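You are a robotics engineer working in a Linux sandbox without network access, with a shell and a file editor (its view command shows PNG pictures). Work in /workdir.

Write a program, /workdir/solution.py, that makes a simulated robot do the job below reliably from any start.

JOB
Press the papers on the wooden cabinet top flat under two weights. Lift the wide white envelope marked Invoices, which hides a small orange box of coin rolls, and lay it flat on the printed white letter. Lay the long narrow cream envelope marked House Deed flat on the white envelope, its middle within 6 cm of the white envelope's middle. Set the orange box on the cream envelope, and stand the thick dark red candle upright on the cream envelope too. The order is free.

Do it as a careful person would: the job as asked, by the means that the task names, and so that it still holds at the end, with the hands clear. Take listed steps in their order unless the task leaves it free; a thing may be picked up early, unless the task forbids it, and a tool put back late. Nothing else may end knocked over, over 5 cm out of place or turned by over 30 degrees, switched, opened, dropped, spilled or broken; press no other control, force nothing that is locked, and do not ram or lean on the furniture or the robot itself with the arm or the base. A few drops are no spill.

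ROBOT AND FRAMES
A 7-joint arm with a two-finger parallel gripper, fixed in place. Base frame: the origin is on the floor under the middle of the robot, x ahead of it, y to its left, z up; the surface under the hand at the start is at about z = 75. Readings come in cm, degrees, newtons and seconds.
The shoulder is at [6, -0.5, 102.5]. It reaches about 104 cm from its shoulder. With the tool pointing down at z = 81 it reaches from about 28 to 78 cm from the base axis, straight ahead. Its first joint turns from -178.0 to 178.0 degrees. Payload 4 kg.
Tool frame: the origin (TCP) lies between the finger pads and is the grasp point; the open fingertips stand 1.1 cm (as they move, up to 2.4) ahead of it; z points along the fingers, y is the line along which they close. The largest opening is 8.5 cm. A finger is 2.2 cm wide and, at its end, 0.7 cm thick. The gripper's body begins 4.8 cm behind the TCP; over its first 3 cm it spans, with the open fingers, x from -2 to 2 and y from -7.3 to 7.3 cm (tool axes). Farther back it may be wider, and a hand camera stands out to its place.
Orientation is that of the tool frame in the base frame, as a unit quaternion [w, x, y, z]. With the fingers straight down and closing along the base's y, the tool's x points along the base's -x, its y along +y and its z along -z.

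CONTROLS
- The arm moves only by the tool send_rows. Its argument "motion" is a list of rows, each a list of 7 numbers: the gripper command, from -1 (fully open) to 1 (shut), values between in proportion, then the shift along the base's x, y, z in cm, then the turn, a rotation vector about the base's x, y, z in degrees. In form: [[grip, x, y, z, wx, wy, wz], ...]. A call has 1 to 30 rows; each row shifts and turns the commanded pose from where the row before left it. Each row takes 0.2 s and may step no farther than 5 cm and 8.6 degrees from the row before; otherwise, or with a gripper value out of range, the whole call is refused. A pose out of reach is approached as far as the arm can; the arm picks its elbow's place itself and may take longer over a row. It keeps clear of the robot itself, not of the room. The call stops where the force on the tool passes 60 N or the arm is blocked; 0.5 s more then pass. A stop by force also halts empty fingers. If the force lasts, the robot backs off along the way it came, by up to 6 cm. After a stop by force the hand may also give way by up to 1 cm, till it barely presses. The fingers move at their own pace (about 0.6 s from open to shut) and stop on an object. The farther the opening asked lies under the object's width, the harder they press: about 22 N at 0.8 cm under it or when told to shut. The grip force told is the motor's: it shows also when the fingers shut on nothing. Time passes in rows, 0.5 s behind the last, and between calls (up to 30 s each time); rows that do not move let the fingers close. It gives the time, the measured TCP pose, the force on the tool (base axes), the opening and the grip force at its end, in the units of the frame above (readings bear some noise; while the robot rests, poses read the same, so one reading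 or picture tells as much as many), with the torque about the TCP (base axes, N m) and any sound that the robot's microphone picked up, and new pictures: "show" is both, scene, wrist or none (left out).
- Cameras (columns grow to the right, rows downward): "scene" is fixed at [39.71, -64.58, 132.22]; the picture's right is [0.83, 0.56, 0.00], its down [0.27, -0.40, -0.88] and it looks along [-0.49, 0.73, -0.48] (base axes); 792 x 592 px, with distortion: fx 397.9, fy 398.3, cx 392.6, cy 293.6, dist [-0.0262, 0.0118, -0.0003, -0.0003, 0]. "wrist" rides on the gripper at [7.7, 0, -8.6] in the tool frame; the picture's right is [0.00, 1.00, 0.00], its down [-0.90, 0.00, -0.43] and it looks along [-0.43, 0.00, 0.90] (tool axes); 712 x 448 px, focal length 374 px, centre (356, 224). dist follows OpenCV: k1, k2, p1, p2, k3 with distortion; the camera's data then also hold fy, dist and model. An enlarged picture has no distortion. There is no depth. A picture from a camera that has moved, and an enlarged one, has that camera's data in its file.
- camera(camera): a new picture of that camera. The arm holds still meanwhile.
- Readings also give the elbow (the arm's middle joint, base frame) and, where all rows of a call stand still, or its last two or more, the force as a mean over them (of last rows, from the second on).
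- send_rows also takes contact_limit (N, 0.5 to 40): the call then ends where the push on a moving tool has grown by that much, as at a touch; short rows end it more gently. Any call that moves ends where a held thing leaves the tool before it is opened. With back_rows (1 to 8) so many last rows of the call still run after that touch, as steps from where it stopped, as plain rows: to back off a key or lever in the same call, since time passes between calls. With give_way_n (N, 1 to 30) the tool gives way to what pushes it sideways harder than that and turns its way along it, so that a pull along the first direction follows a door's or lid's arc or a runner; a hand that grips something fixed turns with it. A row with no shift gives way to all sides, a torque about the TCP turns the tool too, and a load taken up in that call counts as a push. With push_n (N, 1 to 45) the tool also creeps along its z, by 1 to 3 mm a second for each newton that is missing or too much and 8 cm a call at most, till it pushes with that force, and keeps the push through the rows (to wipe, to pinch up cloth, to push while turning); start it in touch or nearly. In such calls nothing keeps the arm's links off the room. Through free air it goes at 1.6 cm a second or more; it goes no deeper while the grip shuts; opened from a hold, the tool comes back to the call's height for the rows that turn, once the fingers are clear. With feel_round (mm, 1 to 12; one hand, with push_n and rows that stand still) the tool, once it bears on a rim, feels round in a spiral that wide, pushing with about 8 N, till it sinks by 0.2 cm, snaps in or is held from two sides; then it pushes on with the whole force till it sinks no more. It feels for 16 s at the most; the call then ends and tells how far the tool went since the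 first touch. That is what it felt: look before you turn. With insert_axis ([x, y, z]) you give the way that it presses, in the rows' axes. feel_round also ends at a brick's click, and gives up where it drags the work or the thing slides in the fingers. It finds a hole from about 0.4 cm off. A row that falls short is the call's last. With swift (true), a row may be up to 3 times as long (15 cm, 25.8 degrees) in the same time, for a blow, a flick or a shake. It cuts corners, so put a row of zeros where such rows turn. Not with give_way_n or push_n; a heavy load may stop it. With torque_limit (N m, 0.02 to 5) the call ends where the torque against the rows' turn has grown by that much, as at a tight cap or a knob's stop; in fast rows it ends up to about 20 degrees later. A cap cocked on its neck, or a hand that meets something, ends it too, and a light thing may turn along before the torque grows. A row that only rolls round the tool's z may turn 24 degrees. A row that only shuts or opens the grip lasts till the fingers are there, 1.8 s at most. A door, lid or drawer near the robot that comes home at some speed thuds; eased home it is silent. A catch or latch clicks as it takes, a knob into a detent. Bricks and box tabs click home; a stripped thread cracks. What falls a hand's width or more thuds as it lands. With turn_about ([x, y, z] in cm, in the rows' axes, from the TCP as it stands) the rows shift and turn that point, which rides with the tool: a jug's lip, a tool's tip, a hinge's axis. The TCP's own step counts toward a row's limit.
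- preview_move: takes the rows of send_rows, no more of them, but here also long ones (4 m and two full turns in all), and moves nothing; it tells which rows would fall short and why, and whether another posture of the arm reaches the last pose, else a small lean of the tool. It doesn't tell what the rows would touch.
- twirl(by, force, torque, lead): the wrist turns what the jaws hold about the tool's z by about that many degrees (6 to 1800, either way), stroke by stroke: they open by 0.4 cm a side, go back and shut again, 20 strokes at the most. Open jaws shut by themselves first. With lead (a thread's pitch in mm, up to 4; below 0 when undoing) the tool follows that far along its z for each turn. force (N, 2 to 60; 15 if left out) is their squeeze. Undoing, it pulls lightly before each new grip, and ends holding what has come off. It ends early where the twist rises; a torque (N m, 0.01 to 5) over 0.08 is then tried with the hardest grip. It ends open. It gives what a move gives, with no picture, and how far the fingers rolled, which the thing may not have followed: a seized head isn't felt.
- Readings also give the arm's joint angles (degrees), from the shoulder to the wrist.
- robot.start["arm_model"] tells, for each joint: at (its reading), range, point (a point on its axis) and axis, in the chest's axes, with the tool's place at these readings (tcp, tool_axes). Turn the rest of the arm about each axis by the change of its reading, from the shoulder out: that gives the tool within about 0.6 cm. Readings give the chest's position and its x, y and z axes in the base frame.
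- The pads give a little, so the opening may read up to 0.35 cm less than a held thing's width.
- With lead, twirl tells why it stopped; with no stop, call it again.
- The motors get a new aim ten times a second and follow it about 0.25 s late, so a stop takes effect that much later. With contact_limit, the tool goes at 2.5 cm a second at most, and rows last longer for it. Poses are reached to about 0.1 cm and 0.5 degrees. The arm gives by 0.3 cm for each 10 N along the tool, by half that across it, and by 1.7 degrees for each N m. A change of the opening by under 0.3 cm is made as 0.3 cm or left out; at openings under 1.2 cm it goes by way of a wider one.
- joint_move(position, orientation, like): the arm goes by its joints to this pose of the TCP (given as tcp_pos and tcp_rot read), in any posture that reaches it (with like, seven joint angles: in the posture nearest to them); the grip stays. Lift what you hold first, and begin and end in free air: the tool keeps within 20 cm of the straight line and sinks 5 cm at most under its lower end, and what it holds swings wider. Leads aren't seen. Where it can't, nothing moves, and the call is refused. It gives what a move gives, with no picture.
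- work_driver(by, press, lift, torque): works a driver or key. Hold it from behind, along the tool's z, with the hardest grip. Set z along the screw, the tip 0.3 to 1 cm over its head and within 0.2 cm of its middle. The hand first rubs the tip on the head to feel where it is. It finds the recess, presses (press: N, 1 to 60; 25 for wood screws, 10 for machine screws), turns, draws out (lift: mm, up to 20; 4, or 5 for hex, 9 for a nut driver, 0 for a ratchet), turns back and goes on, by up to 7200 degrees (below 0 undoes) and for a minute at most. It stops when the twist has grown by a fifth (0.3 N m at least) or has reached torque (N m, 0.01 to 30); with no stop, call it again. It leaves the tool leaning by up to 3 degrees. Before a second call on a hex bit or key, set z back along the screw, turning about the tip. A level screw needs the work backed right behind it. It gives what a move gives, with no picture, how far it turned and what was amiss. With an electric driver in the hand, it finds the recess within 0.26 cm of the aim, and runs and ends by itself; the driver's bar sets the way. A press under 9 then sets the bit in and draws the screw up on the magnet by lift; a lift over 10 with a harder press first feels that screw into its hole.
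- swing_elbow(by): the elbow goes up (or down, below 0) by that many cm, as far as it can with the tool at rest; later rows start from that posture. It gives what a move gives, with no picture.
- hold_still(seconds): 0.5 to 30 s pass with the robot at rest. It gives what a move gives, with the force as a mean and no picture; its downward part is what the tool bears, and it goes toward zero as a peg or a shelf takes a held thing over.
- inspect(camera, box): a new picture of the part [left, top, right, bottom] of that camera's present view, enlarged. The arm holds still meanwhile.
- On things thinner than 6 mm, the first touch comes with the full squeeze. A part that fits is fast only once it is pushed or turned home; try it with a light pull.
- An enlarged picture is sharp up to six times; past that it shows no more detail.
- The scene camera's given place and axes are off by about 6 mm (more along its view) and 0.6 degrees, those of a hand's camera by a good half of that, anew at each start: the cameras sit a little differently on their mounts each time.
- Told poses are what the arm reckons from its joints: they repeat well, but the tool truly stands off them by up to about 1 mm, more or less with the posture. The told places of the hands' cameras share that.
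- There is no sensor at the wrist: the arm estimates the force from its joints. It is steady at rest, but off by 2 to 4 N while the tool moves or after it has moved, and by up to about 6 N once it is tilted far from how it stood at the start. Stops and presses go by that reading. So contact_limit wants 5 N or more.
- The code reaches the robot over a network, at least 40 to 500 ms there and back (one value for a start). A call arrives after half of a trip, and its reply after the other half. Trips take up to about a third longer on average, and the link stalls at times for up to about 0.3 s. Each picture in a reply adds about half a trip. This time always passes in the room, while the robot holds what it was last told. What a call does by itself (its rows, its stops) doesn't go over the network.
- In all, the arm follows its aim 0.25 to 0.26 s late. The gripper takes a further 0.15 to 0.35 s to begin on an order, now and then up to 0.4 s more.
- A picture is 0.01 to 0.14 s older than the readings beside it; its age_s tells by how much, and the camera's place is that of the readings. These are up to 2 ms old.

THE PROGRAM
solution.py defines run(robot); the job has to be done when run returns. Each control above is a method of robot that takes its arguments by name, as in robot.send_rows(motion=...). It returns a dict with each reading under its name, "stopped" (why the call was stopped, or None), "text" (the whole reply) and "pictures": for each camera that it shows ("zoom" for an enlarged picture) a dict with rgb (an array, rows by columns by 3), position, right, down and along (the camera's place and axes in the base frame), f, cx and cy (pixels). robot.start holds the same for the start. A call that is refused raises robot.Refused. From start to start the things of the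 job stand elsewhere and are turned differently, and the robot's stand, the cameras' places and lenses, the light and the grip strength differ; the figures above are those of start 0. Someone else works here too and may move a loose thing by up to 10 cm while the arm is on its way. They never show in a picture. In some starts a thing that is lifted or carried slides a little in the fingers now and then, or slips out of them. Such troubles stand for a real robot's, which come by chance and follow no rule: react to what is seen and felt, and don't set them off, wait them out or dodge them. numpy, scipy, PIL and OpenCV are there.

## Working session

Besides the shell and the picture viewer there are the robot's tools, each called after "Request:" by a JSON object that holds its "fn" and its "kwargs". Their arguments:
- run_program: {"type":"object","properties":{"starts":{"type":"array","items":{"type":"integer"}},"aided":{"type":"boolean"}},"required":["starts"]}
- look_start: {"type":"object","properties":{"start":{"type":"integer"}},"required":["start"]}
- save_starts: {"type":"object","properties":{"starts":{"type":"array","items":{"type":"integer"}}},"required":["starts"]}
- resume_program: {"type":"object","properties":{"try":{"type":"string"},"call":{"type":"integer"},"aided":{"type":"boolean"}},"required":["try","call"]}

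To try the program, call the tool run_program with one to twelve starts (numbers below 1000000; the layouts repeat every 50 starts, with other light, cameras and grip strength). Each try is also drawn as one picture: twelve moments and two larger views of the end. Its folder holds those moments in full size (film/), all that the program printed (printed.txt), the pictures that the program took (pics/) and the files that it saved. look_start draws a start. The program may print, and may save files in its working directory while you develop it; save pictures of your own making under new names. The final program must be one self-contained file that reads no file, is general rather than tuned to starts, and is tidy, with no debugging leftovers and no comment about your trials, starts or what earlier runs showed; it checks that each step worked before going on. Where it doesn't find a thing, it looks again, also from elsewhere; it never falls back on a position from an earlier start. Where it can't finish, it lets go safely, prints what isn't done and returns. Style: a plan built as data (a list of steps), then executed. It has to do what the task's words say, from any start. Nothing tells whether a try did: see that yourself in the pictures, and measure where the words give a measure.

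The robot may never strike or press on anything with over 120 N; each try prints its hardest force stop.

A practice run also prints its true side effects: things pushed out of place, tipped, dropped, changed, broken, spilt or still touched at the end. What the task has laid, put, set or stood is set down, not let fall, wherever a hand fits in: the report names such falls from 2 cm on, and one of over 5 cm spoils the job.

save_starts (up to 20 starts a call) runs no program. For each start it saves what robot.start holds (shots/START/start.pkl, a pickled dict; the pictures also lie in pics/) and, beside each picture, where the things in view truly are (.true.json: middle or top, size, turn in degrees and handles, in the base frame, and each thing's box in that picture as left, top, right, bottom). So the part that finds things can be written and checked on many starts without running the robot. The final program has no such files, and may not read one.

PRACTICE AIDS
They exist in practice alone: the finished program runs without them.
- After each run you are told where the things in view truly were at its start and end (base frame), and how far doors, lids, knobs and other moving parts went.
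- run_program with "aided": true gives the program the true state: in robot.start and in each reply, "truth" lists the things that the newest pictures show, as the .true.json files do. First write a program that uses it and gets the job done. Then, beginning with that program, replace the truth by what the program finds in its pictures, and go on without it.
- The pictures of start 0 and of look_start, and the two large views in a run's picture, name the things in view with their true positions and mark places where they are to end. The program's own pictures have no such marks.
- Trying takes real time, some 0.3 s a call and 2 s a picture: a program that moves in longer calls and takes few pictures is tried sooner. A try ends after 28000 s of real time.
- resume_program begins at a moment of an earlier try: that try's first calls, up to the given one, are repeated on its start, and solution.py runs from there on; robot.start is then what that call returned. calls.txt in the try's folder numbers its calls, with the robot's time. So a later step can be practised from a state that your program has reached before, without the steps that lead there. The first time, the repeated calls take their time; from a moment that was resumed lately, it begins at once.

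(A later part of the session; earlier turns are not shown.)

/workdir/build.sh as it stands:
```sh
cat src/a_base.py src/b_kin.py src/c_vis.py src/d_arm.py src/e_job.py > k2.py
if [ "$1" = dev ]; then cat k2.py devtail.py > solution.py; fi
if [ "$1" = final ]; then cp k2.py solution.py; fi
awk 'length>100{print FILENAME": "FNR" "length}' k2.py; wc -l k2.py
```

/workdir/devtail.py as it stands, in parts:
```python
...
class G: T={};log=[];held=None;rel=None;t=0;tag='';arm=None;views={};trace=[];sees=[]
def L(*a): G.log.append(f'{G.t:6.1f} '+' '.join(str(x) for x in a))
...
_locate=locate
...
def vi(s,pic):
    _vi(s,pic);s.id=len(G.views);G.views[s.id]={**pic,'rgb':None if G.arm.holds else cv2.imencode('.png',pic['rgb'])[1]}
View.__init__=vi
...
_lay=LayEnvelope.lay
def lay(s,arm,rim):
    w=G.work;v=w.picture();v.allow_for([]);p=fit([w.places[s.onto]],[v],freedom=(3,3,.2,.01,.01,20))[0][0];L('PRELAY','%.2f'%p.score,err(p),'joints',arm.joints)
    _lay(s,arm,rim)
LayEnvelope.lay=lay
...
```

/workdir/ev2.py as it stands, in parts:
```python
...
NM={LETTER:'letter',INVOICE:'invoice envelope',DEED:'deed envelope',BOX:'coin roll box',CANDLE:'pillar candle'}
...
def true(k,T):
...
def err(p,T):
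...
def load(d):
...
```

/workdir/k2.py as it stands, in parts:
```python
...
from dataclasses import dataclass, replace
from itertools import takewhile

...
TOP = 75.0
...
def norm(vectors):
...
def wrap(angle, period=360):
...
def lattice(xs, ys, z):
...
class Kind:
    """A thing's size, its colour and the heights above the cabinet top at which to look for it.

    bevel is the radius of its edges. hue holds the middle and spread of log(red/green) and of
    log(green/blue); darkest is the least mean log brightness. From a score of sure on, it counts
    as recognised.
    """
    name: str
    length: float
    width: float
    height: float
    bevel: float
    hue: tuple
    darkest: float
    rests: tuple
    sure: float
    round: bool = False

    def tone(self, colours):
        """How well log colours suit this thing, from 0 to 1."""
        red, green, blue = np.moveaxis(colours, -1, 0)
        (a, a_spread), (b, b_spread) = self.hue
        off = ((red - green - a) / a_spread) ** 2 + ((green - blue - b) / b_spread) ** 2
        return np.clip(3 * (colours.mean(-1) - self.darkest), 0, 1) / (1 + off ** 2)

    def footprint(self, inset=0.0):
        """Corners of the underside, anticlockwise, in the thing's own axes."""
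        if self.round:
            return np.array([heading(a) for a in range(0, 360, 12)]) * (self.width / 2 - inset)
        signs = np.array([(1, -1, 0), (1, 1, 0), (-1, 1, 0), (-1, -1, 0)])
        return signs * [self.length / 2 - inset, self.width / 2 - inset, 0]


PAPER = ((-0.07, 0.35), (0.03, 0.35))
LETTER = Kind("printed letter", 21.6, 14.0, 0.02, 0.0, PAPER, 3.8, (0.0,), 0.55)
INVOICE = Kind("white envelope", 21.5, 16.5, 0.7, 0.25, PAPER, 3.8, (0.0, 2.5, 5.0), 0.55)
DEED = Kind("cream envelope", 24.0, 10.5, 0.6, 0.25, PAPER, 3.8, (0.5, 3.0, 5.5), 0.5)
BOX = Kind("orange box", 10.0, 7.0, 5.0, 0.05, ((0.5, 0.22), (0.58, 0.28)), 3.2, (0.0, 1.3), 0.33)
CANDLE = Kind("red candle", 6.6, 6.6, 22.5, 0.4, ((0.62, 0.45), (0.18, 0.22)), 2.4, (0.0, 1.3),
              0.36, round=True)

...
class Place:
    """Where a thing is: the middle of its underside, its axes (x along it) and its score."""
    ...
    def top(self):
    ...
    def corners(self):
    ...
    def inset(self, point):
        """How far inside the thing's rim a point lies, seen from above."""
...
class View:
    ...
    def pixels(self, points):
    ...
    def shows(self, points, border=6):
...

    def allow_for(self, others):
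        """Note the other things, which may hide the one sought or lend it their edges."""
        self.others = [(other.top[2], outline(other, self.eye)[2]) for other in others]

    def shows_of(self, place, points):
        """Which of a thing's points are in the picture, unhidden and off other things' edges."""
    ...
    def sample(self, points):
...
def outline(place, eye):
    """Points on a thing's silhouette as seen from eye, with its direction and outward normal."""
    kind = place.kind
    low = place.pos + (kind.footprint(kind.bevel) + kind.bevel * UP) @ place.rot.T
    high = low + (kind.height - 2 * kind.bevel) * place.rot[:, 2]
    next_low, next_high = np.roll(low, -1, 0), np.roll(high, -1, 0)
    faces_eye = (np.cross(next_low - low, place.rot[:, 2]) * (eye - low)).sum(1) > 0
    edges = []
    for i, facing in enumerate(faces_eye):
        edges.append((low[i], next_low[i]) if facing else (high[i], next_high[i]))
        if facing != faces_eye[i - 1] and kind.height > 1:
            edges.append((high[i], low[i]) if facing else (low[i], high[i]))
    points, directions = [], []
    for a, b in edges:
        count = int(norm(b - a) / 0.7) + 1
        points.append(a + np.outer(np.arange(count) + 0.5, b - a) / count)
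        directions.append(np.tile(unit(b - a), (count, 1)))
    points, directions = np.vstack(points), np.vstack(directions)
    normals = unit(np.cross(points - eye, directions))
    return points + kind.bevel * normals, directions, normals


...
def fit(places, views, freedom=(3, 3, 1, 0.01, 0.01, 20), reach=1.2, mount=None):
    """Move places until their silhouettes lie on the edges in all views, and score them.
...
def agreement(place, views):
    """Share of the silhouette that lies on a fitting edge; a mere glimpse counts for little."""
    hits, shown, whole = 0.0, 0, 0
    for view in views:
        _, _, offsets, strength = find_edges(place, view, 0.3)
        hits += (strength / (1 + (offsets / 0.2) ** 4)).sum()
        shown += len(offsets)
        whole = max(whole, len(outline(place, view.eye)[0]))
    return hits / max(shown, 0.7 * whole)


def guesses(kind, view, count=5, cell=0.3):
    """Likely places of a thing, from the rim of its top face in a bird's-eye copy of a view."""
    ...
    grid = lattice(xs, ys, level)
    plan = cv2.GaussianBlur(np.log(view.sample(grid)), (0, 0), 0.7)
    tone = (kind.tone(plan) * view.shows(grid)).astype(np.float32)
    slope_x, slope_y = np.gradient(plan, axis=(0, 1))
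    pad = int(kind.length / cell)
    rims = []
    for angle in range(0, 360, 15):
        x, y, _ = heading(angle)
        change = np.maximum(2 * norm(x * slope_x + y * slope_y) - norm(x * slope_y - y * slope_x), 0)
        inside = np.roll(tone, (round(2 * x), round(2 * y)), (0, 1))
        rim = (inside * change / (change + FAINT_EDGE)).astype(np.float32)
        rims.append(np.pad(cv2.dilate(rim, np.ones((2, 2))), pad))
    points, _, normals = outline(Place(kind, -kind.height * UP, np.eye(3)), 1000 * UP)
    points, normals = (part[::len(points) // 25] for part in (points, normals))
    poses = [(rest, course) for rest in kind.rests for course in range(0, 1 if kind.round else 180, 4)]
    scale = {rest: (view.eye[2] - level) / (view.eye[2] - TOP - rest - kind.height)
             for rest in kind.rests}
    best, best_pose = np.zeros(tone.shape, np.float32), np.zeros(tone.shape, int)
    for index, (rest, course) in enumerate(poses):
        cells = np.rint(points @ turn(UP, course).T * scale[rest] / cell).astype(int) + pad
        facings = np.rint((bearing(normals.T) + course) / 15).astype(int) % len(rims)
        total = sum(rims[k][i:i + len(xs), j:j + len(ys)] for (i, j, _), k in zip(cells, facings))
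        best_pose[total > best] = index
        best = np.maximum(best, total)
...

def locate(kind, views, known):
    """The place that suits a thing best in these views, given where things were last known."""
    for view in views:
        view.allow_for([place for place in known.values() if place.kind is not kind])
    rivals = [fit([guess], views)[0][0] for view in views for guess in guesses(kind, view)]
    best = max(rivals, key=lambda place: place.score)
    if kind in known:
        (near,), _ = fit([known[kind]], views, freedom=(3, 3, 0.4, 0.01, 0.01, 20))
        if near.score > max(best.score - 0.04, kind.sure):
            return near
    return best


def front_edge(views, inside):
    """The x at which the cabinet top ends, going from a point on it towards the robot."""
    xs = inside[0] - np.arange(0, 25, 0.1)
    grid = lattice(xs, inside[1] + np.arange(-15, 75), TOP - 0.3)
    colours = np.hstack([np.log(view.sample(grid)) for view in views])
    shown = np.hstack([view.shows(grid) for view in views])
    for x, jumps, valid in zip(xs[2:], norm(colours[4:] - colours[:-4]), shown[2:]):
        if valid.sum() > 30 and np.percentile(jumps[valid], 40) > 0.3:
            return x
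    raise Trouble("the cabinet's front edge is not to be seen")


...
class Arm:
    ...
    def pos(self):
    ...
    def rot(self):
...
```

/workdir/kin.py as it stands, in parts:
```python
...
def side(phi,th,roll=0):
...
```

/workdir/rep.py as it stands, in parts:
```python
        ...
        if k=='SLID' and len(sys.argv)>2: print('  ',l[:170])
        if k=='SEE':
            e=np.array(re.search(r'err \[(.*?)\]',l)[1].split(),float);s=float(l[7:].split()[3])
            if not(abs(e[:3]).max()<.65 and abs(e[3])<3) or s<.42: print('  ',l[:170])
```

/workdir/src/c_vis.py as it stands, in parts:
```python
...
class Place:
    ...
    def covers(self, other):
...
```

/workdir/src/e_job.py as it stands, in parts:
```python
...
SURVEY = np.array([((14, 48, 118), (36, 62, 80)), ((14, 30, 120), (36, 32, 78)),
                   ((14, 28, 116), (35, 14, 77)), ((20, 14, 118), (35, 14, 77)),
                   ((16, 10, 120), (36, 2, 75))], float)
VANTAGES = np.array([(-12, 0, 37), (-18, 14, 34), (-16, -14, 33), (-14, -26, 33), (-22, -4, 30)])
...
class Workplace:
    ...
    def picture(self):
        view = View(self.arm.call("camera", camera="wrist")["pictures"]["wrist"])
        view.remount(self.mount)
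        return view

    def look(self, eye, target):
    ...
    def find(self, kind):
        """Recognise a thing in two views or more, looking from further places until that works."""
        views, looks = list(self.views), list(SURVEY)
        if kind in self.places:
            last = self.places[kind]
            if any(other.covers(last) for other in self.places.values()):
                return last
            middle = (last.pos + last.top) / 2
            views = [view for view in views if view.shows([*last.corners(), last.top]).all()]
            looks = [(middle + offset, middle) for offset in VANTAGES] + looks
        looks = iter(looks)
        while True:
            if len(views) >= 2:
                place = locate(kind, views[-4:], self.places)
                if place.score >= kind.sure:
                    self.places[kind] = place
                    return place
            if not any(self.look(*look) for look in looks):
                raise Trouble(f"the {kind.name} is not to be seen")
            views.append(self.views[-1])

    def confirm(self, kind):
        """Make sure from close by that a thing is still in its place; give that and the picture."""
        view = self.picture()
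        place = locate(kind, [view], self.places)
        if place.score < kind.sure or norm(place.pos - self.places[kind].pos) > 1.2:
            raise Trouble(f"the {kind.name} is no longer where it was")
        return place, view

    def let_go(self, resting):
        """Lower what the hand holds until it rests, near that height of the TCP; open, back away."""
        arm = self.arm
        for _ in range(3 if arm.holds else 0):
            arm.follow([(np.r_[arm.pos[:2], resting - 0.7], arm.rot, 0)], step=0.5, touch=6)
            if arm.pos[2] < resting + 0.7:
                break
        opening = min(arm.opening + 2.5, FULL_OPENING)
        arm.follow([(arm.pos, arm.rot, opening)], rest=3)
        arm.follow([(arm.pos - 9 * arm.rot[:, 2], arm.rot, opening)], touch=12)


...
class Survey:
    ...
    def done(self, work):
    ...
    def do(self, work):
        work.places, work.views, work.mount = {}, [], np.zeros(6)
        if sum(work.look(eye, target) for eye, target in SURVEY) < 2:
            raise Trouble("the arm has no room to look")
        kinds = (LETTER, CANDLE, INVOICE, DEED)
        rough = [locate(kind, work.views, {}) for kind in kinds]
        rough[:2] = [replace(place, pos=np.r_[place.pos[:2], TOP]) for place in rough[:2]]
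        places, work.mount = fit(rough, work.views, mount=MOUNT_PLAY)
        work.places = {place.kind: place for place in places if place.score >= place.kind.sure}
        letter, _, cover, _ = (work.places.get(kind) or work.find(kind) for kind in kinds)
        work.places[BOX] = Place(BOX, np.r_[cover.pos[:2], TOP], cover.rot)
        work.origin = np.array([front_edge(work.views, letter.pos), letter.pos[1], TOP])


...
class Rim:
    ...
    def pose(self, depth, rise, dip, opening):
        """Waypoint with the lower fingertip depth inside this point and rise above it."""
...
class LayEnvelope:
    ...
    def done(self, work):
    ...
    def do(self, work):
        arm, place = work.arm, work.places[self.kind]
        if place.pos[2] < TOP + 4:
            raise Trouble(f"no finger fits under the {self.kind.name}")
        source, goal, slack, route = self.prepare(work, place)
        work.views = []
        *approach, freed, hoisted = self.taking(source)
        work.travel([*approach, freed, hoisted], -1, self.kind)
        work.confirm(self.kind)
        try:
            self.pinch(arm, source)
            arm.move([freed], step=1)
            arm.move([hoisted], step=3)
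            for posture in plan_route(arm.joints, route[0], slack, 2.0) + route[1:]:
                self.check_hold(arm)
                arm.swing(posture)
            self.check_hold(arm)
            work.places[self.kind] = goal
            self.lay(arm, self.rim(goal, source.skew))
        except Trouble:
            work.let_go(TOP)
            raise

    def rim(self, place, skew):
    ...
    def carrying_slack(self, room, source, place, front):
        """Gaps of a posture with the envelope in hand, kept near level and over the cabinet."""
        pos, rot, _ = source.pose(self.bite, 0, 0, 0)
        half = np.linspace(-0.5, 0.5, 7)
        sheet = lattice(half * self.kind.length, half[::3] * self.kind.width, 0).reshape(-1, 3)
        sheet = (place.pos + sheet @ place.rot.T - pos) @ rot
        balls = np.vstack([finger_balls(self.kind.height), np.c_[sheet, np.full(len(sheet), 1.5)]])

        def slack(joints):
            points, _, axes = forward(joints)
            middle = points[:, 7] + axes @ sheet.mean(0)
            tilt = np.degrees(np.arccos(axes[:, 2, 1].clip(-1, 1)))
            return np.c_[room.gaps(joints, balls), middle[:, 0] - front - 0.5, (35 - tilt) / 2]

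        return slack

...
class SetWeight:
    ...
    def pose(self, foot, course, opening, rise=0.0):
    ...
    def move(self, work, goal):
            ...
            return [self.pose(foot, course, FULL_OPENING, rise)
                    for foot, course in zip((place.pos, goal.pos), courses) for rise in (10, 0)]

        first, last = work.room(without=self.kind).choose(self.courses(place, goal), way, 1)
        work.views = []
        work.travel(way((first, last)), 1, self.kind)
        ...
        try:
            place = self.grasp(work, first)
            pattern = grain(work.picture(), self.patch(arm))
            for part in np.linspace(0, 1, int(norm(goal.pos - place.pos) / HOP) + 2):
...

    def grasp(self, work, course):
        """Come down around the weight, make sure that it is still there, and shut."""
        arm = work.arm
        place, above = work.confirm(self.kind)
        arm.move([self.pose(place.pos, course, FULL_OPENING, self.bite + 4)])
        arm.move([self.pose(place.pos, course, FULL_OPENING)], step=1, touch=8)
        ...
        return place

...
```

```bash
cd /workdir && python3 - <<'E'
import re
p='src/c_vis.py';s=open(p).read()
def rep(a,b):
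    global s
    assert s.count(a)==1,a
    s=s.replace(a,b)
rep('''    log(green/blue); darkest is the least mean log brightness. From a score of sure on, it counts
    as recognised.
''','''    log(green/blue); darkest is the least mean log brightness. Pale print covers at least the share
    printed of its top face. From a score of sure on, it counts as recognised.
''')
rep('''    round: bool = False

''','''    printed: float = 0.0
    round: bool = False

    @property
    def flat(self):
        return self.height < 1

''')
rep('''        return signs * [self.length / 2 - inset, self.width / 2 - inset, 0]
''','''        return signs * [self.length / 2 - inset, self.width / 2 - inset, 0]

    def underside(self, count):
        """Evenly spread points of the underside, in the thing's own axes."""
        parts = np.linspace(-0.5, 0.5, count)
        return lattice(parts * self.length, parts * self.width, 0).reshape(-1, 3)
''')
rep('''((0.5, 0.22), (0.58, 0.28)), 3.2, (0.0, 1.3), 0.33)''','''((0.52, 0.25), (0.56, 0.28)), 2.8, (0.6,), 0.33,
           printed=0.2)''')
rep('''2.4, (0.0, 1.3),
              0.36, round=True)''','''2.4, (0.6,), 0.36,
              round=True)''')
rep('''    def allow_for(self, others):''','''    def shows_well(self, place):
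        """Whether a thing is wholly in the picture, not too far away and not off to one side."""
        aside = abs(self.pixels(place.top)[0] / self.centre[0] - 1)
        return (self.shows([*place.corners(), place.top]).all() and aside < 0.6
                and norm(place.top - self.eye) < (55 if place.kind.flat else 45))

    def allow_for(self, others):''')
rep("and kind.height > 1:","and not kind.flat:")
rep('''    return hits / max(shown, 0.7 * whole)
''','''    return hits / max(shown, 0.7 * whole) * print_found(place, views)


def print_found(place, views):
    """How much of the pale print that it should bear is seen on a thing's top face, up to 1."""
    if not place.kind.printed:
        return 1.0
    face, pale = place.top + 0.9 * place.kind.underside(20) @ place.rot.T, []
    for view in views:
        blue = view.sample(face)[view.shows_of(place, face), 2]
        if len(blue):
            pale.extend(blue > 2 * np.percentile(blue, 30))
    return min(sum(pale) / max(len(pale), 100) / place.kind.printed, 1.0)
''')
rep('''        change = np.maximum(2 * norm(x * slope_x + y * slope_y) - norm(x * slope_y - y * slope_x), 0)
''','''        across, along = norm(x * slope_x + y * slope_y), norm(x * slope_y - y * slope_x)
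        change = np.maximum(2 * across - along, 0)
''')
rep('''    poses = [(rest, course) for rest in kind.rests for course in range(0, 1 if kind.round else 180, 4)]
''','''    poses = list(product(kind.rests, [0] if kind.round else range(0, 180, 4)))
''')
a=s.index('def locate(');b=s.index('def front_edge')
s=s[:a]+'''def locate(kind, views, known):
    """The place that suits a thing best in these views, given where things were last known."""
    others = [place for place in known.values() if place.kind is not kind]
    for view in views:
        view.allow_for(others)

    def fitted(place, play):
        if not kind.flat:
            levels = [other.top[2] for other in others
                      if other.kind.flat and other.pos[2] < TOP + 2 and other.inset(place.pos) > 0]
            place, play = replace(place, pos=np.r_[place.pos[:2], max([TOP, *levels])]), 0.1
        return fit([place], views, freedom=(3, 3, play, 0.01, 0.01, 20))[0][0]

    rivals = [fitted(guess, 1) for view in views for guess in guesses(kind, view)]
    best = max(rivals, key=lambda place: place.score)
    if kind in known:
        near = fitted(known[kind], 0.4)
        if near.score > max(best.score - 0.04, kind.sure):
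            return near
    return best


'''+s[b:]
open(p,'w').write(s)

p='src/a_base.py';s=open(p).read()
rep('import takewhile','import product, takewhile');open(p,'w').write(s)

p='src/e_job.py';s=open(p).read()
rep("if view.shows([*last.corners(), last.top]).all()]","if view.shows_well(last)]")
rep('''        """Make sure from close by that a thing is still in its place; give that and the picture."""''','''        """Make sure from close by that a thing is still in its place; give the picture."""''')
rep('''norm(place.pos - self.places[kind].pos) > 1.2:''','''norm((place.pos - self.places[kind].pos)[:2]) > 1.5:''')
rep("        return place, view\n","        return view\n")
rep('''"""Lower what the hand holds until it rests, near that height of the TCP; open, back away."""''','''"""Lower what is held until it rests, near that height of the TCP; open and back away."""''')
rep('''        half = np.linspace(-0.5, 0.5, 7)
        sheet = lattice(half * self.kind.length, half[::3] * self.kind.width, 0).reshape(-1, 3)
        sheet = (place.pos + sheet @ place.rot.T - pos) @ rot
''','''        sheet = (place.pos + self.kind.underside(5) @ place.rot.T - pos) @ rot
''')
rep("            place = self.grasp(work, first)\n","            self.grasp(work, place, first)\n")
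rep("def grasp(self, work, course):","def grasp(self, work, place, course):")
rep("        place, above = work.confirm(self.kind)\n","        above = work.confirm(self.kind)\n")
rep('''{self.kind.name}")
        return place

''','''{self.kind.name}")

''')
open(p,'w').write(s)
E
sh build.sh; cat > t23.py <<'E'
# best true and best false score of the weights in every set of views
from ev2 import *
import k2
from multiprocessing import Pool
cv2.setNumThreads(1)
def job(d):
    out=[];done=set()
    for s in load(d):
        ids=tuple(v[0] for v in s['views'])
        for k in (BOX,CANDLE):
            if (ids,k) in done: continue
            if s['kind'] is not k and (len(ids)!=2): continue
            done.add((ids,k));V=s['mk']();t=true(k,s['truth'])
            known={q:(true(q,s['truth']) if q is not BOX or 'coin roll box' in s['truth'] else None) for q in NM}
            known={q:p for q,p in known.items() if p is not None and q is not k}
            if s['kind'] is k and k in s['known'] and t is not None and norm(s['known'][k].pos-t.pos)<3: known[k]=s['known'][k]
            rec=[];f=k2.fit
            def ff(*a,**kw):
                r=f(*a,**kw);rec.append(r[0][0]);return r
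            k2.fit=ff;p=k2.locate(k,V,known);k2.fit=f
            good=lambda p:t is not None and norm((p.pos-t.pos)[:2])<1.5 and (k.round or abs(wrap(p.course-t.course,180))<10)
            bt=max([p.score for p in rec if good(p)],default=0);bf=max([p for p in rec if not good(p)],key=lambda p:p.score,default=Place(k,np.zeros(3),np.eye(3)))
            well=sum(v.shows_well(t) for v in V) if t is not None else 0
            out.append((d[5:],round(s['t']),NM[k][:4],s['kind'] is k,len(V),well,bt,bf.score,bf.pos,err(p,s['truth'])))
    return out
if __name__=='__main__':
    R=sum(Pool(2).map(job,sorted(glob.glob(f'runs/{sys.argv[1]}_start*'))),[])
    for nm in('coin','pill'):
        for r in R:
            if r[2]==nm and (r[7]>.27 or r[5]>=min(2,r[4]) and (r[6]<.45 or not abs(r[9][:3]).max()<.5)): print(*r[:6],'%.2f %.2f'%r[6:8],r[8],r[9])
        W=[r for r in R if r[2]==nm and r[5]>=min(2,r[4])]
        print(nm,len(W),'true',np.percentile([r[6] for r in W],[0,10,50]),'false',np.percentile([r[7] for r in R if r[2]==nm],[50,90,100]))
E
time python3 t23.py 015
```

```text
1127 k2.py
015_start0 23 coin False 2 2 0.00 0.14 [ 38.43 -22.12  75.  ] [  6.93 -50.12  -0.   -58.91]
015_start0 138 coin False 2 0 0.53 0.32 [31.44 25.   75.  ] [-0.04 -0.12 -0.03 -0.13]
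015_start0 155 coin False 2 0 0.46 0.37 [32.95 29.85 75.  ] [-0.04 -0.19 -0.01 -0.2 ]
015_start0 276 coin False 2 0 0.50 0.45 [32.93 29.39 74.99] [-0.04 -0.13 -0.04 -0.01]
015_start0 284 coin False 2 0 0.43 0.36 [32.94 29.82 75.  ] [-0.03 -0.21 -0.01 -0.21]
015_start0 292 coin True 1 1 0.70 0.48 [32.93 29.37 74.99] [ 0.03 -0.13 -0.04 -0.05]
015_start0 349 coin True 2 2 0.58 0.38 [40.08  2.1  76.3 ] [ 0.03 -0.09 -0.02 -0.1 ]
015_start0 362 coin False 2 2 0.57 0.39 [40.43  3.76 76.28] [ 0.01 -0.05 -0.02 -0.23]
015_start0 388 coin False 2 2 0.56 0.38 [40.38  3.74 76.29] [-0.02 -0.07 -0.01 -0.16]
015_start1 125 coin False 2 0 0.45 0.30 [31.3  14.85 75.01] [-0.16 -0.29 -0.01 -0.27]
015_start1 261 coin False 2 0 0.44 0.29 [31.3  14.79 75.  ] [-0.17 -0.32 -0.   -0.43]
015_start1 274 coin False 2 0 0.44 0.29 [31.31 14.82 75.  ] [-0.16 -0.33 -0.01 -0.44]
015_start1 281 coin True 2 0 0.43 0.32 [28.41 17.8  75.  ] [-0.21 -0.22 -0.01 -0.48]
015_start1 291 coin False 2 0 0.44 0.28 [31.28 14.78 75.  ] [-0.18 -0.35 -0.01 -0.14]
015_start1 314 coin True 2 0 0.00 0.38 [17.5  59.75 75.  ] [-14.    41.75  -0.   -89.14]
015_start1 328 coin False 2 0 0.43 0.30 [31.26 14.83 75.01] [-0.18 -0.3  -0.01 -0.61]
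015_start1 356 coin True 2 0 0.00 0.33 [16.46 53.47 75.  ] [-15.04  35.47  -0.    89.88]
015_start1 367 coin False 2 0 0.41 0.28 [31.31 14.82 75.  ] [-0.16 -0.3  -0.01 -0.53]
015_start1 404 coin False 2 0 0.45 0.29 [31.3  14.84 75.  ] [-0.16 -0.32 -0.01 -0.4 ]
015_start1 408 coin True 1 1 0.55 0.41 [28.98 17.74 74.99] [-0.28 -0.24 -0.02 -0.21]
015_start1 457 coin True 2 2 0.53 0.36 [ 37.82 -11.23  76.33] [-0.16 -0.29  0.   -0.29]
015_start1 554 coin False 2 0 0.42 0.39 [38.65 -9.94 76.33] [-0.28 -0.28  0.02  0.27]
015_start2 123 coin False 2 0 0.52 0.32 [31.32 20.14 75.  ] [-0.15  0.04 -0.02 -0.42]
015_start2 137 coin False 2 0 0.42 0.28 [33.68 23.13 75.  ] [-0.14  0.5  -0.01 -0.59]
015_start2 256 coin False 2 0 0.51 0.32 [31.32 20.13 74.99] [-0.16  0.03 -0.03 -0.37]
015_start2 262 coin False 2 0 0.41 0.28 [32.82 21.44 75.  ] [-0.15  0.53 -0.01 -0.37]
015_start2 270 coin False 2 0 0.53 0.31 [31.3  20.12 75.  ] [-0.18  0.01 -0.03 -0.23]
015_start2 274 coin True 1 1 0.65 0.49 [34.44 23.06 74.99] [-0.11  0.08 -0.04 -0.07]
015_start2 322 coin True 2 2 0.58 0.34 [37.28 -5.7  76.3 ] [-0.18  0.08 -0.03 -0.32]
015_start2 331 coin False 2 2 0.47 0.33 [38.18 -4.4  76.31] [ 0.07 -0.28 -0.   -0.65]
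015_start2 354 coin False 2 1 0.24 0.31 [19.22 16.73 75.  ] [-16.78  21.13  -1.3  -33.52]
015_start2 420 coin False 2 0 0.37 0.38 [38.29 -4.66 76.29] [  2.09  -0.16  -0.01 -89.96]
015_start2 426 coin False 2 1 0.43 0.30 [38.59 -4.33 76.3 ] [ 0.21 -0.53  0.    0.05]
015_start2 430 coin False 2 1 0.45 0.42 [35.13 -2.93 76.3 ] [ 0.17 -0.48  0.    0.11]
015_start2 430 coin True 4 2 0.43 0.40 [35.12 -2.93 76.3 ] [ 0.2  -0.49  0.    0.27]
015_start2 437 coin False 2 1 0.45 0.40 [35.12 -2.92 76.3 ] [ 0.17 -0.47  0.    0.24]
015_start2 443 coin False 2 1 0.45 0.41 [35.12 -2.92 76.3 ] [ 0.17 -0.49  0.    0.07]
015_start21 144 coin False 2 0 0.50 0.49 [32.61 19.44 75.  ] [-0.39 -0.06 -0.01 -0.38]
015_start21 155 coin False 2 0 0.33 0.30 [32.48 19.27 75.  ] [-0.52  0.27  0.   -0.16]
015_start21 162 coin False 2 0 0.39 0.37 [32.59 19.83 75.  ] [-0.4   0.35 -0.01 -0.21]
015_start21 281 coin False 2 0 0.37 0.30 [32.57 16.25 75.  ] [-0.41  0.36 -0.    0.07]
015_start21 286 coin True 3 1 0.48 0.43 [32.56 19.37 75.  ] [-0.41 -0.13 -0.03 -0.1 ]
015_start21 291 coin False 2 1 0.50 0.45 [32.56 19.36 75.  ] [-0.42 -0.13 -0.02 -0.11]
015_start21 295 coin True 1 1 0.63 0.50 [32.52 19.45 75.  ] [-0.44 -0.06 -0.03 -0.07]
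015_start21 337 coin True 2 2 0.60 0.41 [ 37.71 -10.09  76.3 ] [-0.27 -0.08 -0.03  0.7 ]
015_start21 345 coin False 2 2 0.49 0.41 [38.25 -8.55 76.28] [-0.37  0.01 -0.02  0.21]
015_start21 365 coin False 2 1 0.25 0.28 [38.55 -8.28 76.3 ] [ 2.05  0.22 -0.   89.58]
015_start21 399 coin False 2 1 0.25 0.29 [38.59 -8.27 76.3 ] [ 2.09  0.23 -0.   89.11]
015_start24 117 coin False 2 0 0.52 0.37 [44.99 18.16 75.  ] [ 0.08  0.16  0.01 -0.14]
015_start24 219 coin True 2 1 0.53 0.35 [48.08 16.73 74.99] [ 0.08  0.21  0.   -0.03]
015_start24 223 coin True 1 1 0.64 0.46 [49.78 18.15 75.  ] [ 0.16  0.15 -0.02  0.09]
015_start24 270 coin True 2 2 0.53 0.32 [ 51.41 -15.53  76.3 ] [ 0.14  0.2  -0.01  0.56]
015_start24 276 coin False 2 2 0.61 0.31 [ 51.9  -12.52  76.3 ] [ 0.08  0.17 -0.01  0.47]
015_start24 349 coin False 2 0 0.40 0.32 [ 53.08 -15.46  76.31] [0.16 0.31 0.   0.36]
015_start24 357 coin False 2 1 0.35 0.28 [ 47.81 -14.7   76.3 ] [ 0.4  -0.24  0.    4.3 ]
015_start24 357 coin True 3 1 0.43 0.30 [ 35.73 -22.34  75.  ] [ 0.15  0.28 -0.01  0.38]
015_start28 137 coin False 2 0 0.51 0.32 [29.75 18.03 74.99] [-0.09  0.04 -0.03 -0.46]
015_start28 157 coin False 2 0 0.46 0.32 [31.39 15.17 75.  ] [-0.09 -0.01 -0.02 -0.38]
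015_start28 270 coin False 2 0 0.50 0.36 [32.87 19.58 74.99] [-0.1   0.07 -0.04 -0.55]
015_start28 275 coin False 2 0 0.46 0.32 [31.36 15.16 75.  ] [-0.11 -0.03 -0.02 -0.41]
015_start28 282 coin True 1 1 0.64 0.41 [28.64 18.07 74.99] [-0.05  0.07 -0.02 -0.11]
015_start28 329 coin True 2 2 0.58 0.30 [35.85 -7.18 76.3 ] [-0.16  0.08 -0.01 -0.41]
015_start28 337 coin False 2 2 0.47 0.29 [38.74 -9.14 76.3 ] [-0.   -0.28 -0.   -0.59]
015_start28 356 coin False 2 1 0.33 0.34 [19.49 12.07 75.  ] [-17.31  20.77  -1.3  -29.23]
015_start28 414 coin False 2 0 0.51 0.37 [38.89 -9.12 76.32] [-0.14  0.1   0.02  0.52]
015_start28 419 coin True 3 1 0.51 0.30 [36.98 -5.78 76.32] [-0.15  0.03  0.01 -0.18]
015_start3 29 coin False 2 2 0.00 0.07 [31.32 42.5  75.  ] [-0.18 14.5   0.   -7.11]
015_start3 123 coin False 2 0 0.58 0.33 [31.38 25.24 75.  ] [-0.09  0.14 -0.03 -0.34]
015_start3 138 coin False 2 0 0.51 0.28 [32.86 26.57 75.  ] [-0.1   0.11 -0.02 -0.31]
015_start3 254 coin False 2 0 0.54 0.31 [31.38 25.23 75.  ] [-0.11  0.11 -0.02 -0.1 ]
015_start3 260 coin False 2 0 0.49 0.28 [32.86 26.56 75.  ] [-0.11  0.08 -0.02 -0.1 ]
015_start3 270 coin False 2 0 0.54 0.47 [32.89 29.64 75.  ] [-0.11  0.13 -0.02 -0.15]
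015_start3 275 coin True 1 1 0.59 0.37 [32.95 29.81 75.  ] [-0.06  0.3  -0.    0.14]
015_start3 290 coin True 2 2 0.67 0.42 [32.87 29.58 74.98] [-0.08  0.07 -0.06  0.06]
015_start3 296 coin True 1 1 0.73 0.46 [29.79 28.01 74.99] [-0.03  0.01 -0.03 -0.02]
015_start3 339 coin True 2 2 0.62 0.40 [38.92  0.82 76.3 ] [-0.04  0.09 -0.02 -0.18]
015_start3 350 coin False 2 2 0.56 0.41 [39.54  2.29 76.28] [-0.06  0.11 -0.02 -0.23]
015_start3 372 coin False 2 2 0.55 0.41 [39.54  2.31 76.28] [-0.07  0.13 -0.02 -0.18]
015_start3 430 coin False 2 0 0.45 0.34 [39.9   2.45 76.32] [ 0.16  0.46  0.02 -1.96]
015_start3 436 coin False 2 1 0.52 0.40 [39.99  2.56 76.32] [-0.12  0.14  0.02  0.45]
015_start3 441 coin False 2 1 0.51 0.41 [40.01  2.57 76.32] [-0.04  0.2   0.02  1.71]
015_start3 441 coin True 4 2 0.50 0.36 [40.03  2.59 76.32] [-0.17  0.1   0.03 -0.45]
015_start3 448 coin False 2 1 0.50 0.41 [40.13  2.67 76.32] [-0.03  0.21  0.02  1.71]
015_start3 453 coin False 2 1 0.52 0.40 [40.01  2.57 76.32] [-0.05  0.2   0.02  1.7 ]
015_start6 117 coin False 2 0 0.55 0.30 [36.02 20.08 75.  ] [-0.44 -0.01 -0.04 -0.38]
015_start6 131 coin False 2 0 0.48 0.29 [36.04 20.07 75.  ] [-0.43 -0.11 -0.02 -0.46]
015_start6 238 coin False 2 0 0.53 0.34 [34.42 22.95 74.99] [-0.45 -0.02 -0.02 -0.42]
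015_start6 252 coin False 2 0 0.56 0.31 [36.02 20.11 74.99] [-0.43 -0.   -0.04 -0.46]
015_start6 256 coin True 1 1 0.63 0.46 [34.39 22.94 74.98] [-0.49 -0.07 -0.04 -0.18]
015_start6 299 coin True 2 2 0.50 0.37 [43.07 -2.99 76.29] [-0.45  0.01 -0.02  0.07]
015_start6 309 coin False 2 2 0.47 0.23 [39.44 -7.7  76.3 ] [-0.55  0.05 -0.02 -0.36]
015_start6 318 coin False 2 0 0.00 0.27 [24.2  76.81 75.  ] [-17.7   80.41  -1.3  -43.44]
015_start6 328 coin False 2 2 0.49 0.29 [40.26 -2.33 76.29] [-0.55  0.07 -0.02 -0.35]
coin 33 true [0.   0.46 0.56] false [0.31 0.42 0.5 ]
015_start0 23 pill True 5 1 0.71 0.38 [ 40.72 -25.24  75.  ] [ 0.06 -0.16 -0.03  0.  ]
015_start0 23 pill False 2 0 0.62 0.30 [27.51 48.41 75.  ] [-0.09 -0.29 -0.    0.  ]
015_start0 138 pill False 2 0 0.00 0.37 [27.56 20.05 75.  ] [ -2.84 -33.25   0.     0.  ]
015_start0 149 pill False 2 0 0.73 0.32 [37.08 55.58 75.  ] [ 0.08 -0.1  -0.02  0.  ]
015_start0 155 pill False 2 0 0.00 0.34 [27.19 -4.93 75.  ] [ -3.21 -58.23   0.     0.  ]
015_start0 276 pill False 2 0 0.00 0.32 [26.51 -6.9  75.  ] [ -3.89 -60.2   -0.     0.  ]
015_start0 284 pill False 2 0 0.00 0.38 [26.66 -6.73 75.  ] [ -3.74 -60.03   0.     0.  ]
015_start0 362 pill False 2 0 0.00 0.33 [27.15 13.69 76.3 ] [ -3.25 -39.61   1.3    0.  ]
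015_start0 374 pill True 2 2 0.66 0.27 [40.37 59.28 75.  ] [ 0.01 -0.14 -0.04  0.  ]
015_start0 388 pill False 2 0 0.00 0.30 [29.04 20.78 75.  ] [ -1.36 -32.52  -0.     0.  ]
015_start0 395 pill True 1 1 0.79 0.54 [28.63 54.54 75.  ] [-0.09  0.04 -0.01  0.  ]
015_start0 460 pill True 2 2 0.56 0.29 [36.61 20.22 75.  ] [-0.08 -0.11 -0.02  0.  ]
015_start1 14 pill True 5 1 0.49 0.37 [ 39.38 -32.51  74.99] [ 0.54 -0.01 -0.02  0.  ]
015_start1 125 pill False 2 0 0.00 0.36 [26.47 -6.83 75.72] [ -3.53 -51.03   0.72   0.  ]
015_start1 136 pill False 2 0 0.64 0.36 [27.71 50.87 75.  ] [-0.13 -0.19 -0.03  0.  ]
015_start1 146 pill False 2 0 0.00 0.38 [ 27.05 -17.06  75.  ] [ -2.95 -61.26  -0.     0.  ]
015_start1 261 pill False 2 0 0.00 0.35 [ 27.01 -17.47  75.  ] [ -2.99 -61.67   0.     0.  ]
015_start1 267 pill False 2 0 0.00 0.43 [ 27.04 -17.49  75.  ] [ -2.96 -61.69   0.     0.  ]
015_start1 274 pill False 2 0 0.00 0.30 [ 27.04 -10.98  75.73] [ -2.96 -55.18   0.73   0.  ]
015_start1 281 pill False 2 1 0.63 0.32 [27.91 41.51 75.  ] [-0.06 -0.31 -0.06  0.  ]
015_start1 291 pill False 2 0 0.00 0.33 [ 26.97 -10.54  75.73] [ -3.03 -54.74   0.73   0.  ]
015_start1 328 pill False 2 0 0.00 0.35 [ 27.1  -17.44  75.  ] [ -2.9  -61.64  -0.     0.  ]
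015_start1 356 pill False 2 2 0.00 0.21 [27.1  64.25 75.  ] [-2.9  20.05 -0.    0.  ]
015_start1 367 pill False 2 0 0.00 0.32 [ 27.05 -11.45  75.73] [ -2.95 -55.65   0.73   0.  ]
015_start1 404 pill False 2 0 0.00 0.33 [ 27.   -10.02  75.73] [ -3.   -54.22   0.73   0.  ]
015_start1 457 pill False 2 0 0.00 0.31 [ 34.8  -26.74  75.  ] [  4.8  -70.94  -0.     0.  ]
015_start1 466 pill False 2 0 0.00 0.33 [ 27.06 -12.1   75.75] [ -2.94 -56.3    0.75   0.  ]
015_start1 477 pill True 2 2 0.61 0.33 [27.31 45.56 75.  ] [ 0.04 -0.26 -0.03  0.  ]
015_start1 489 pill False 2 1 0.67 0.30 [22.92 51.35 75.  ] [-0.18 -0.04 -0.01  0.  ]
015_start1 499 pill True 1 1 0.72 0.43 [28.37 40.51 75.  ] [-0.13 -0.12 -0.01  0.  ]
015_start1 554 pill True 2 2 0.58 0.30 [26.86 10.51 75.  ] [-0.18 -0.32 -0.    0.  ]
015_start2 13 pill True 5 1 0.59 0.30 [21.8  44.51 75.  ] [-0.54  0.08  0.02  0.  ]
015_start2 123 pill False 2 0 0.00 0.29 [27.15 -9.69 75.73] [ -1.25 -53.89   0.73   0.  ]
015_start2 137 pill False 2 0 0.00 0.41 [ 27.06 -11.24  75.72] [ -1.34 -55.44   0.72   0.  ]
015_start2 256 pill False 2 0 0.00 0.33 [ 27.07 -11.62  75.72] [ -1.33 -55.82   0.72   0.  ]
015_start2 262 pill False 2 0 0.00 0.42 [ 27.06 -11.67  75.73] [ -1.34 -55.87   0.73   0.  ]
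015_start2 270 pill False 2 0 0.00 0.32 [27.12 -6.79 75.72] [ -1.28 -50.99   0.72   0.  ]
015_start2 322 pill False 2 0 0.00 0.27 [ 38.   -27.81  75.  ] [  9.6  -72.01   0.     0.  ]
015_start2 331 pill False 2 0 0.00 0.36 [27.13 -6.71 75.73] [ -1.27 -50.91   0.73   0.  ]
015_start2 363 pill True 1 1 0.68 0.65 [27.41 50.69 75.  ] [-0.54  0.45  0.    0.  ]
015_start2 426 pill False 2 2 0.60 0.28 [27.17 -9.35 75.72] [-0.16  0.08 -0.01  0.  ]
015_start2 430 pill False 2 2 0.62 0.29 [27.19  2.44 76.3 ] [-0.18  0.09 -0.01  0.  ]
015_start2 437 pill True 4 4 0.64 0.34 [27.1  -9.44 75.72] [-0.17  0.1  -0.05  0.  ]
015_start2 443 pill False 2 2 0.62 0.28 [27.38 -9.56 75.72] [-0.2   0.06  0.    0.  ]
015_start21 41 pill True 5 1 0.61 0.32 [26.91 43.11 75.  ] [-0.49  0.06  0.01  0.  ]
015_start21 41 pill False 2 1 0.56 0.31 [20.65 43.07 75.  ] [-0.46 -0.24  0.    0.  ]
015_start21 144 pill False 2 0 0.00 0.32 [ 26.77 -16.4   75.73] [ -1.43 -60.6    0.73   0.  ]
015_start21 155 pill False 2 0 0.72 0.41 [27.86 47.62 75.  ] [-0.38 -0.08 -0.01  0.  ]
015_start21 162 pill False 2 0 0.00 0.37 [ 26.83 -16.03  75.73] [ -1.37 -60.23   0.73   0.  ]
015_start21 276 pill False 2 0 0.00 0.28 [ 27.   -12.75  75.73] [ -1.2  -56.95   0.73   0.  ]
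015_start21 281 pill False 2 0 0.00 0.35 [ 26.82 -14.79  75.73] [ -1.38 -58.99   0.73   0.  ]
015_start21 291 pill False 2 0 0.00 0.33 [ 27.03 -14.22  75.72] [ -1.17 -58.42   0.72   0.  ]
015_start21 337 pill False 2 0 0.00 0.28 [ 27.29 -16.49  75.72] [ -0.91 -60.69   0.72   0.  ]
015_start21 345 pill False 2 0 0.00 0.37 [21.31 -8.66 75.  ] [ -6.89 -52.86  -0.     0.  ]
015_start21 355 pill True 2 2 0.62 0.33 [26.5  45.73 75.  ] [-0.21 -0.03 -0.03  0.  ]
015_start21 375 pill True 1 1 0.68 0.54 [27.22 45.63 75.  ] [-0.68  0.31  0.    0.  ]
015_start21 389 pill True 2 2 0.61 0.32 [25.99 45.37 75.  ] [-0.18 -0.03 -0.03  0.  ]
015_start21 409 pill True 1 1 0.68 0.53 [27.27 45.82 75.  ] [-0.66  0.34  0.    0.  ]
015_start21 459 pill True 2 2 0.55 0.30 [26.09  2.54 76.3 ] [-0.24 -0.08 -0.02  0.  ]
015_start24 215 pill False 2 0 0.00 0.29 [ 41.72 -15.92  75.72] [ -1.28 -54.12   0.72   0.  ]
015_start24 219 pill False 2 0 0.00 0.27 [ 41.48 -16.02  75.72] [ -1.52 -54.22   0.72   0.  ]
015_start24 270 pill False 2 0 0.00 0.36 [ 42.23 -19.52  75.72] [ -0.77 -57.72   0.72   0.  ]
015_start24 276 pill False 2 0 0.00 0.44 [ 42.23 -19.59  75.72] [ -0.77 -57.79   0.72   0.  ]
015_start24 298 pill True 1 1 0.74 0.51 [43.07 40.63 75.  ] [0.25 0.11 0.   0.  ]
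015_start24 349 pill True 2 2 0.61 0.33 [ 41.9  -16.44  75.73] [ 0.05  0.11 -0.01  0.  ]
015_start24 357 pill False 2 2 0.60 0.38 [ 41.86 -16.46  75.73] [ 0.04  0.1  -0.    0.  ]
015_start24 357 pill True 3 3 0.60 0.32 [ 41.88 -16.57  75.72] [ 0.06  0.1  -0.02  0.  ]
015_start28 31 pill True 5 1 0.50 0.28 [ 37.26 -28.83  75.  ] [ 0.01 -0.15  0.    0.  ]
015_start28 31 pill False 2 1 0.49 0.28 [35.9  42.98 74.99] [-0.16 -0.09 -0.    0.  ]
015_start28 270 pill False 2 0 0.00 0.27 [27.2  -9.9  75.73] [ -0.6  -49.5    0.73   0.  ]
015_start28 329 pill False 2 0 0.00 0.28 [ 37.23 -30.09  75.  ] [  9.43 -69.69   0.     0.  ]
015_start28 337 pill False 2 0 0.00 0.33 [27.6  -9.56 75.72] [ -0.2  -49.16   0.72   0.  ]
015_start28 364 pill True 1 1 0.75 0.53 [27.15 46.24 75.  ] [-0.1   0.25 -0.01  0.  ]
015_start28 414 pill True 2 2 0.60 0.34 [ 39.8  -33.99  75.01] [-0.18  0.1   0.02  0.  ]
015_start3 13 pill True 5 1 0.59 0.35 [ 38.73 -22.84  75.  ] [-0.99 -0.14  0.02  0.  ]
015_start3 29 pill False 2 0 0.64 0.29 [22.69 46.29 75.  ] [-0.14 -0.08 -0.    0.  ]
015_start3 123 pill False 2 0 0.00 0.36 [27.62 19.6  75.  ] [ -5.08 -31.     0.     0.  ]
015_start3 138 pill False 2 0 0.00 0.37 [27.25 -4.04 75.72] [ -5.45 -54.64   0.72   0.  ]
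015_start3 254 pill False 2 0 0.00 0.33 [21.19  6.3  75.  ] [-11.51 -44.3   -0.     0.  ]
015_start3 260 pill False 2 0 0.00 0.33 [26.88 -4.26 75.73] [ -5.82 -54.86   0.73   0.  ]
015_start3 270 pill False 2 0 0.00 0.35 [21.73  6.23 75.  ] [-10.97 -44.37  -0.     0.  ]
015_start3 350 pill False 2 0 0.00 0.38 [21.77  6.21 75.  ] [-10.93 -44.39  -0.     0.  ]
015_start3 360 pill True 2 2 0.63 0.30 [26.44 55.77 75.  ] [-0.1   0.07 -0.02  0.  ]
015_start3 372 pill False 2 0 0.00 0.36 [21.74  6.31 75.  ] [-10.96 -44.29  -0.     0.  ]
015_start3 378 pill True 1 1 0.76 0.56 [30.24 56.77 75.  ] [-0.06  0.22 -0.01  0.  ]
015_start3 436 pill False 2 2 0.56 0.29 [31.63 11.7  76.32] [-0.07  0.1   0.02  0.  ]
015_start3 441 pill False 2 2 0.56 0.30 [31.53 11.59 76.32] [-0.07  0.09  0.02  0.  ]
015_start3 448 pill False 2 2 0.56 0.33 [27.19 -5.84 75.75] [-0.07  0.09  0.02  0.  ]
015_start3 448 pill True 4 4 0.58 0.35 [27.23 -4.18 75.75] [-0.04  0.11 -0.01  0.  ]
015_start3 453 pill False 2 2 0.56 0.32 [27.2  -5.85 75.75] [-0.07  0.09  0.02  0.  ]
015_start6 117 pill False 2 0 0.00 0.27 [31.93 -5.85 75.72] [ -1.47 -53.05   0.72   0.  ]
015_start6 131 pill False 2 0 0.00 0.38 [32.   -8.13 75.72] [ -1.4  -55.33   0.72   0.  ]
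015_start6 238 pill False 2 0 0.00 0.31 [ 31.68 -10.86  75.72] [ -1.72 -58.06   0.72   0.  ]
015_start6 244 pill False 2 0 0.00 0.38 [ 31.87 -10.64  75.73] [ -1.53 -57.84   0.73   0.  ]
015_start6 252 pill False 2 0 0.00 0.34 [26.36 -3.7  75.  ] [ -7.04 -50.9   -0.     0.  ]
015_start6 309 pill False 2 0 0.00 0.38 [26.41 -3.51 74.99] [ -6.99 -50.71  -0.01   0.  ]
015_start6 328 pill False 2 0 0.00 0.35 [26.32 -3.66 75.  ] [ -7.08 -50.86  -0.     0.  ]
015_start6 333 pill True 1 1 0.61 0.46 [32.41 51.56 75.  ] [-0.78  0.6   0.    0.  ]
pill 43 true [0.   0.56 0.61] false [0.32 0.41 0.65]
real	2m1.124s
user	3m53.726s
sys	0m2.017s
```

```bash
cd /workdir && python3 - <<'E'
p='src/c_vis.py';s=open(p).read()
def rep(a,b):
    global s
    assert s.count(a)==1,a
    s=s.replace(a,b)
rep('''    best = max(rivals, key=lambda place: place.score)
    if kind in known:
        near = fitted(known[kind], 0.4)
        if near.score > max(best.score - 0.04, kind.sure):
            return near
    return best
''','''    if kind in known:
        expected = fitted(known[kind], 0.4)
        rivals.append(replace(expected, score=expected.score + 0.04))
    return max(rivals, key=lambda place: place.score)
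''')
rep("2.8, (0.6,), 0.33,","2.8, (0.6,), 0.42,")
rep("2.4, (0.6,), 0.36,","2.4, (0.6,), 0.45,")
open(p,'w').write(s)
p='src/e_job.py';s=open(p).read()
rep('''        work.places = {place.kind: place for place in places if place.score >= place.kind.sure}
        letter, _, cover, _ = (work.places.get(kind) or work.find(kind) for kind in kinds)
''','''        work.places = dict(zip(kinds, places))
        letter, _, cover, _ = (place if place.score >= place.kind.sure else work.find(place.kind)
                               for place in places)
''')
a=s.index("        views, looks = list(self.views)");b=s.index("        while True:\n            if len(views)")
s=s[:a]+'''        last = self.places[kind]
        if any(other.covers(last) for other in self.places.values()):
            return last
        middle = (last.pos + last.top) / 2
        views = [view for view in self.views if view.shows_well(last)]
        looks = iter([*((middle + offset, middle) for offset in VANTAGES), *SURVEY])
'''+s[b:]
open(p,'w').write(s)
p='devtail.py';s=open(p).read()
a=s.index("    w=G.work;v=w.picture()");b=s.index("    _lay(s,arm,rim)")
s=s[:a]+'''    w=G.work;v=w.picture();pos,rot,_=rim.pose(s.bite,0,0,0);g=w.places[s.kind];R=arm.rot@rot.T
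    held=Place(s.kind,arm.pos+R@(g.pos-pos),R@g.rot)
    p=_locate(s.onto,[v],{**w.places,s.kind:held});L('PRELAY','%.2f'%p.score,err(p),'joints',arm.joints)
'''+s[b:]
rep("None if G.arm.holds else cv2","None if G.arm.holds and 'envelope' not in G.tag else cv2")
open(p,'w').write(s)
p='rep.py';s=open(p).read()
rep("        if k=='SEE':","        if k=='PRELAY' and len(sys.argv)>2: print('  ',l[:60])\n        if k=='SEE':")
rep("or s<.42","or s<.5")
open(p,'w').write(s)
E
sh build.sh dev; python3 -c "import solution"
```

```text
1123 k2.py
```

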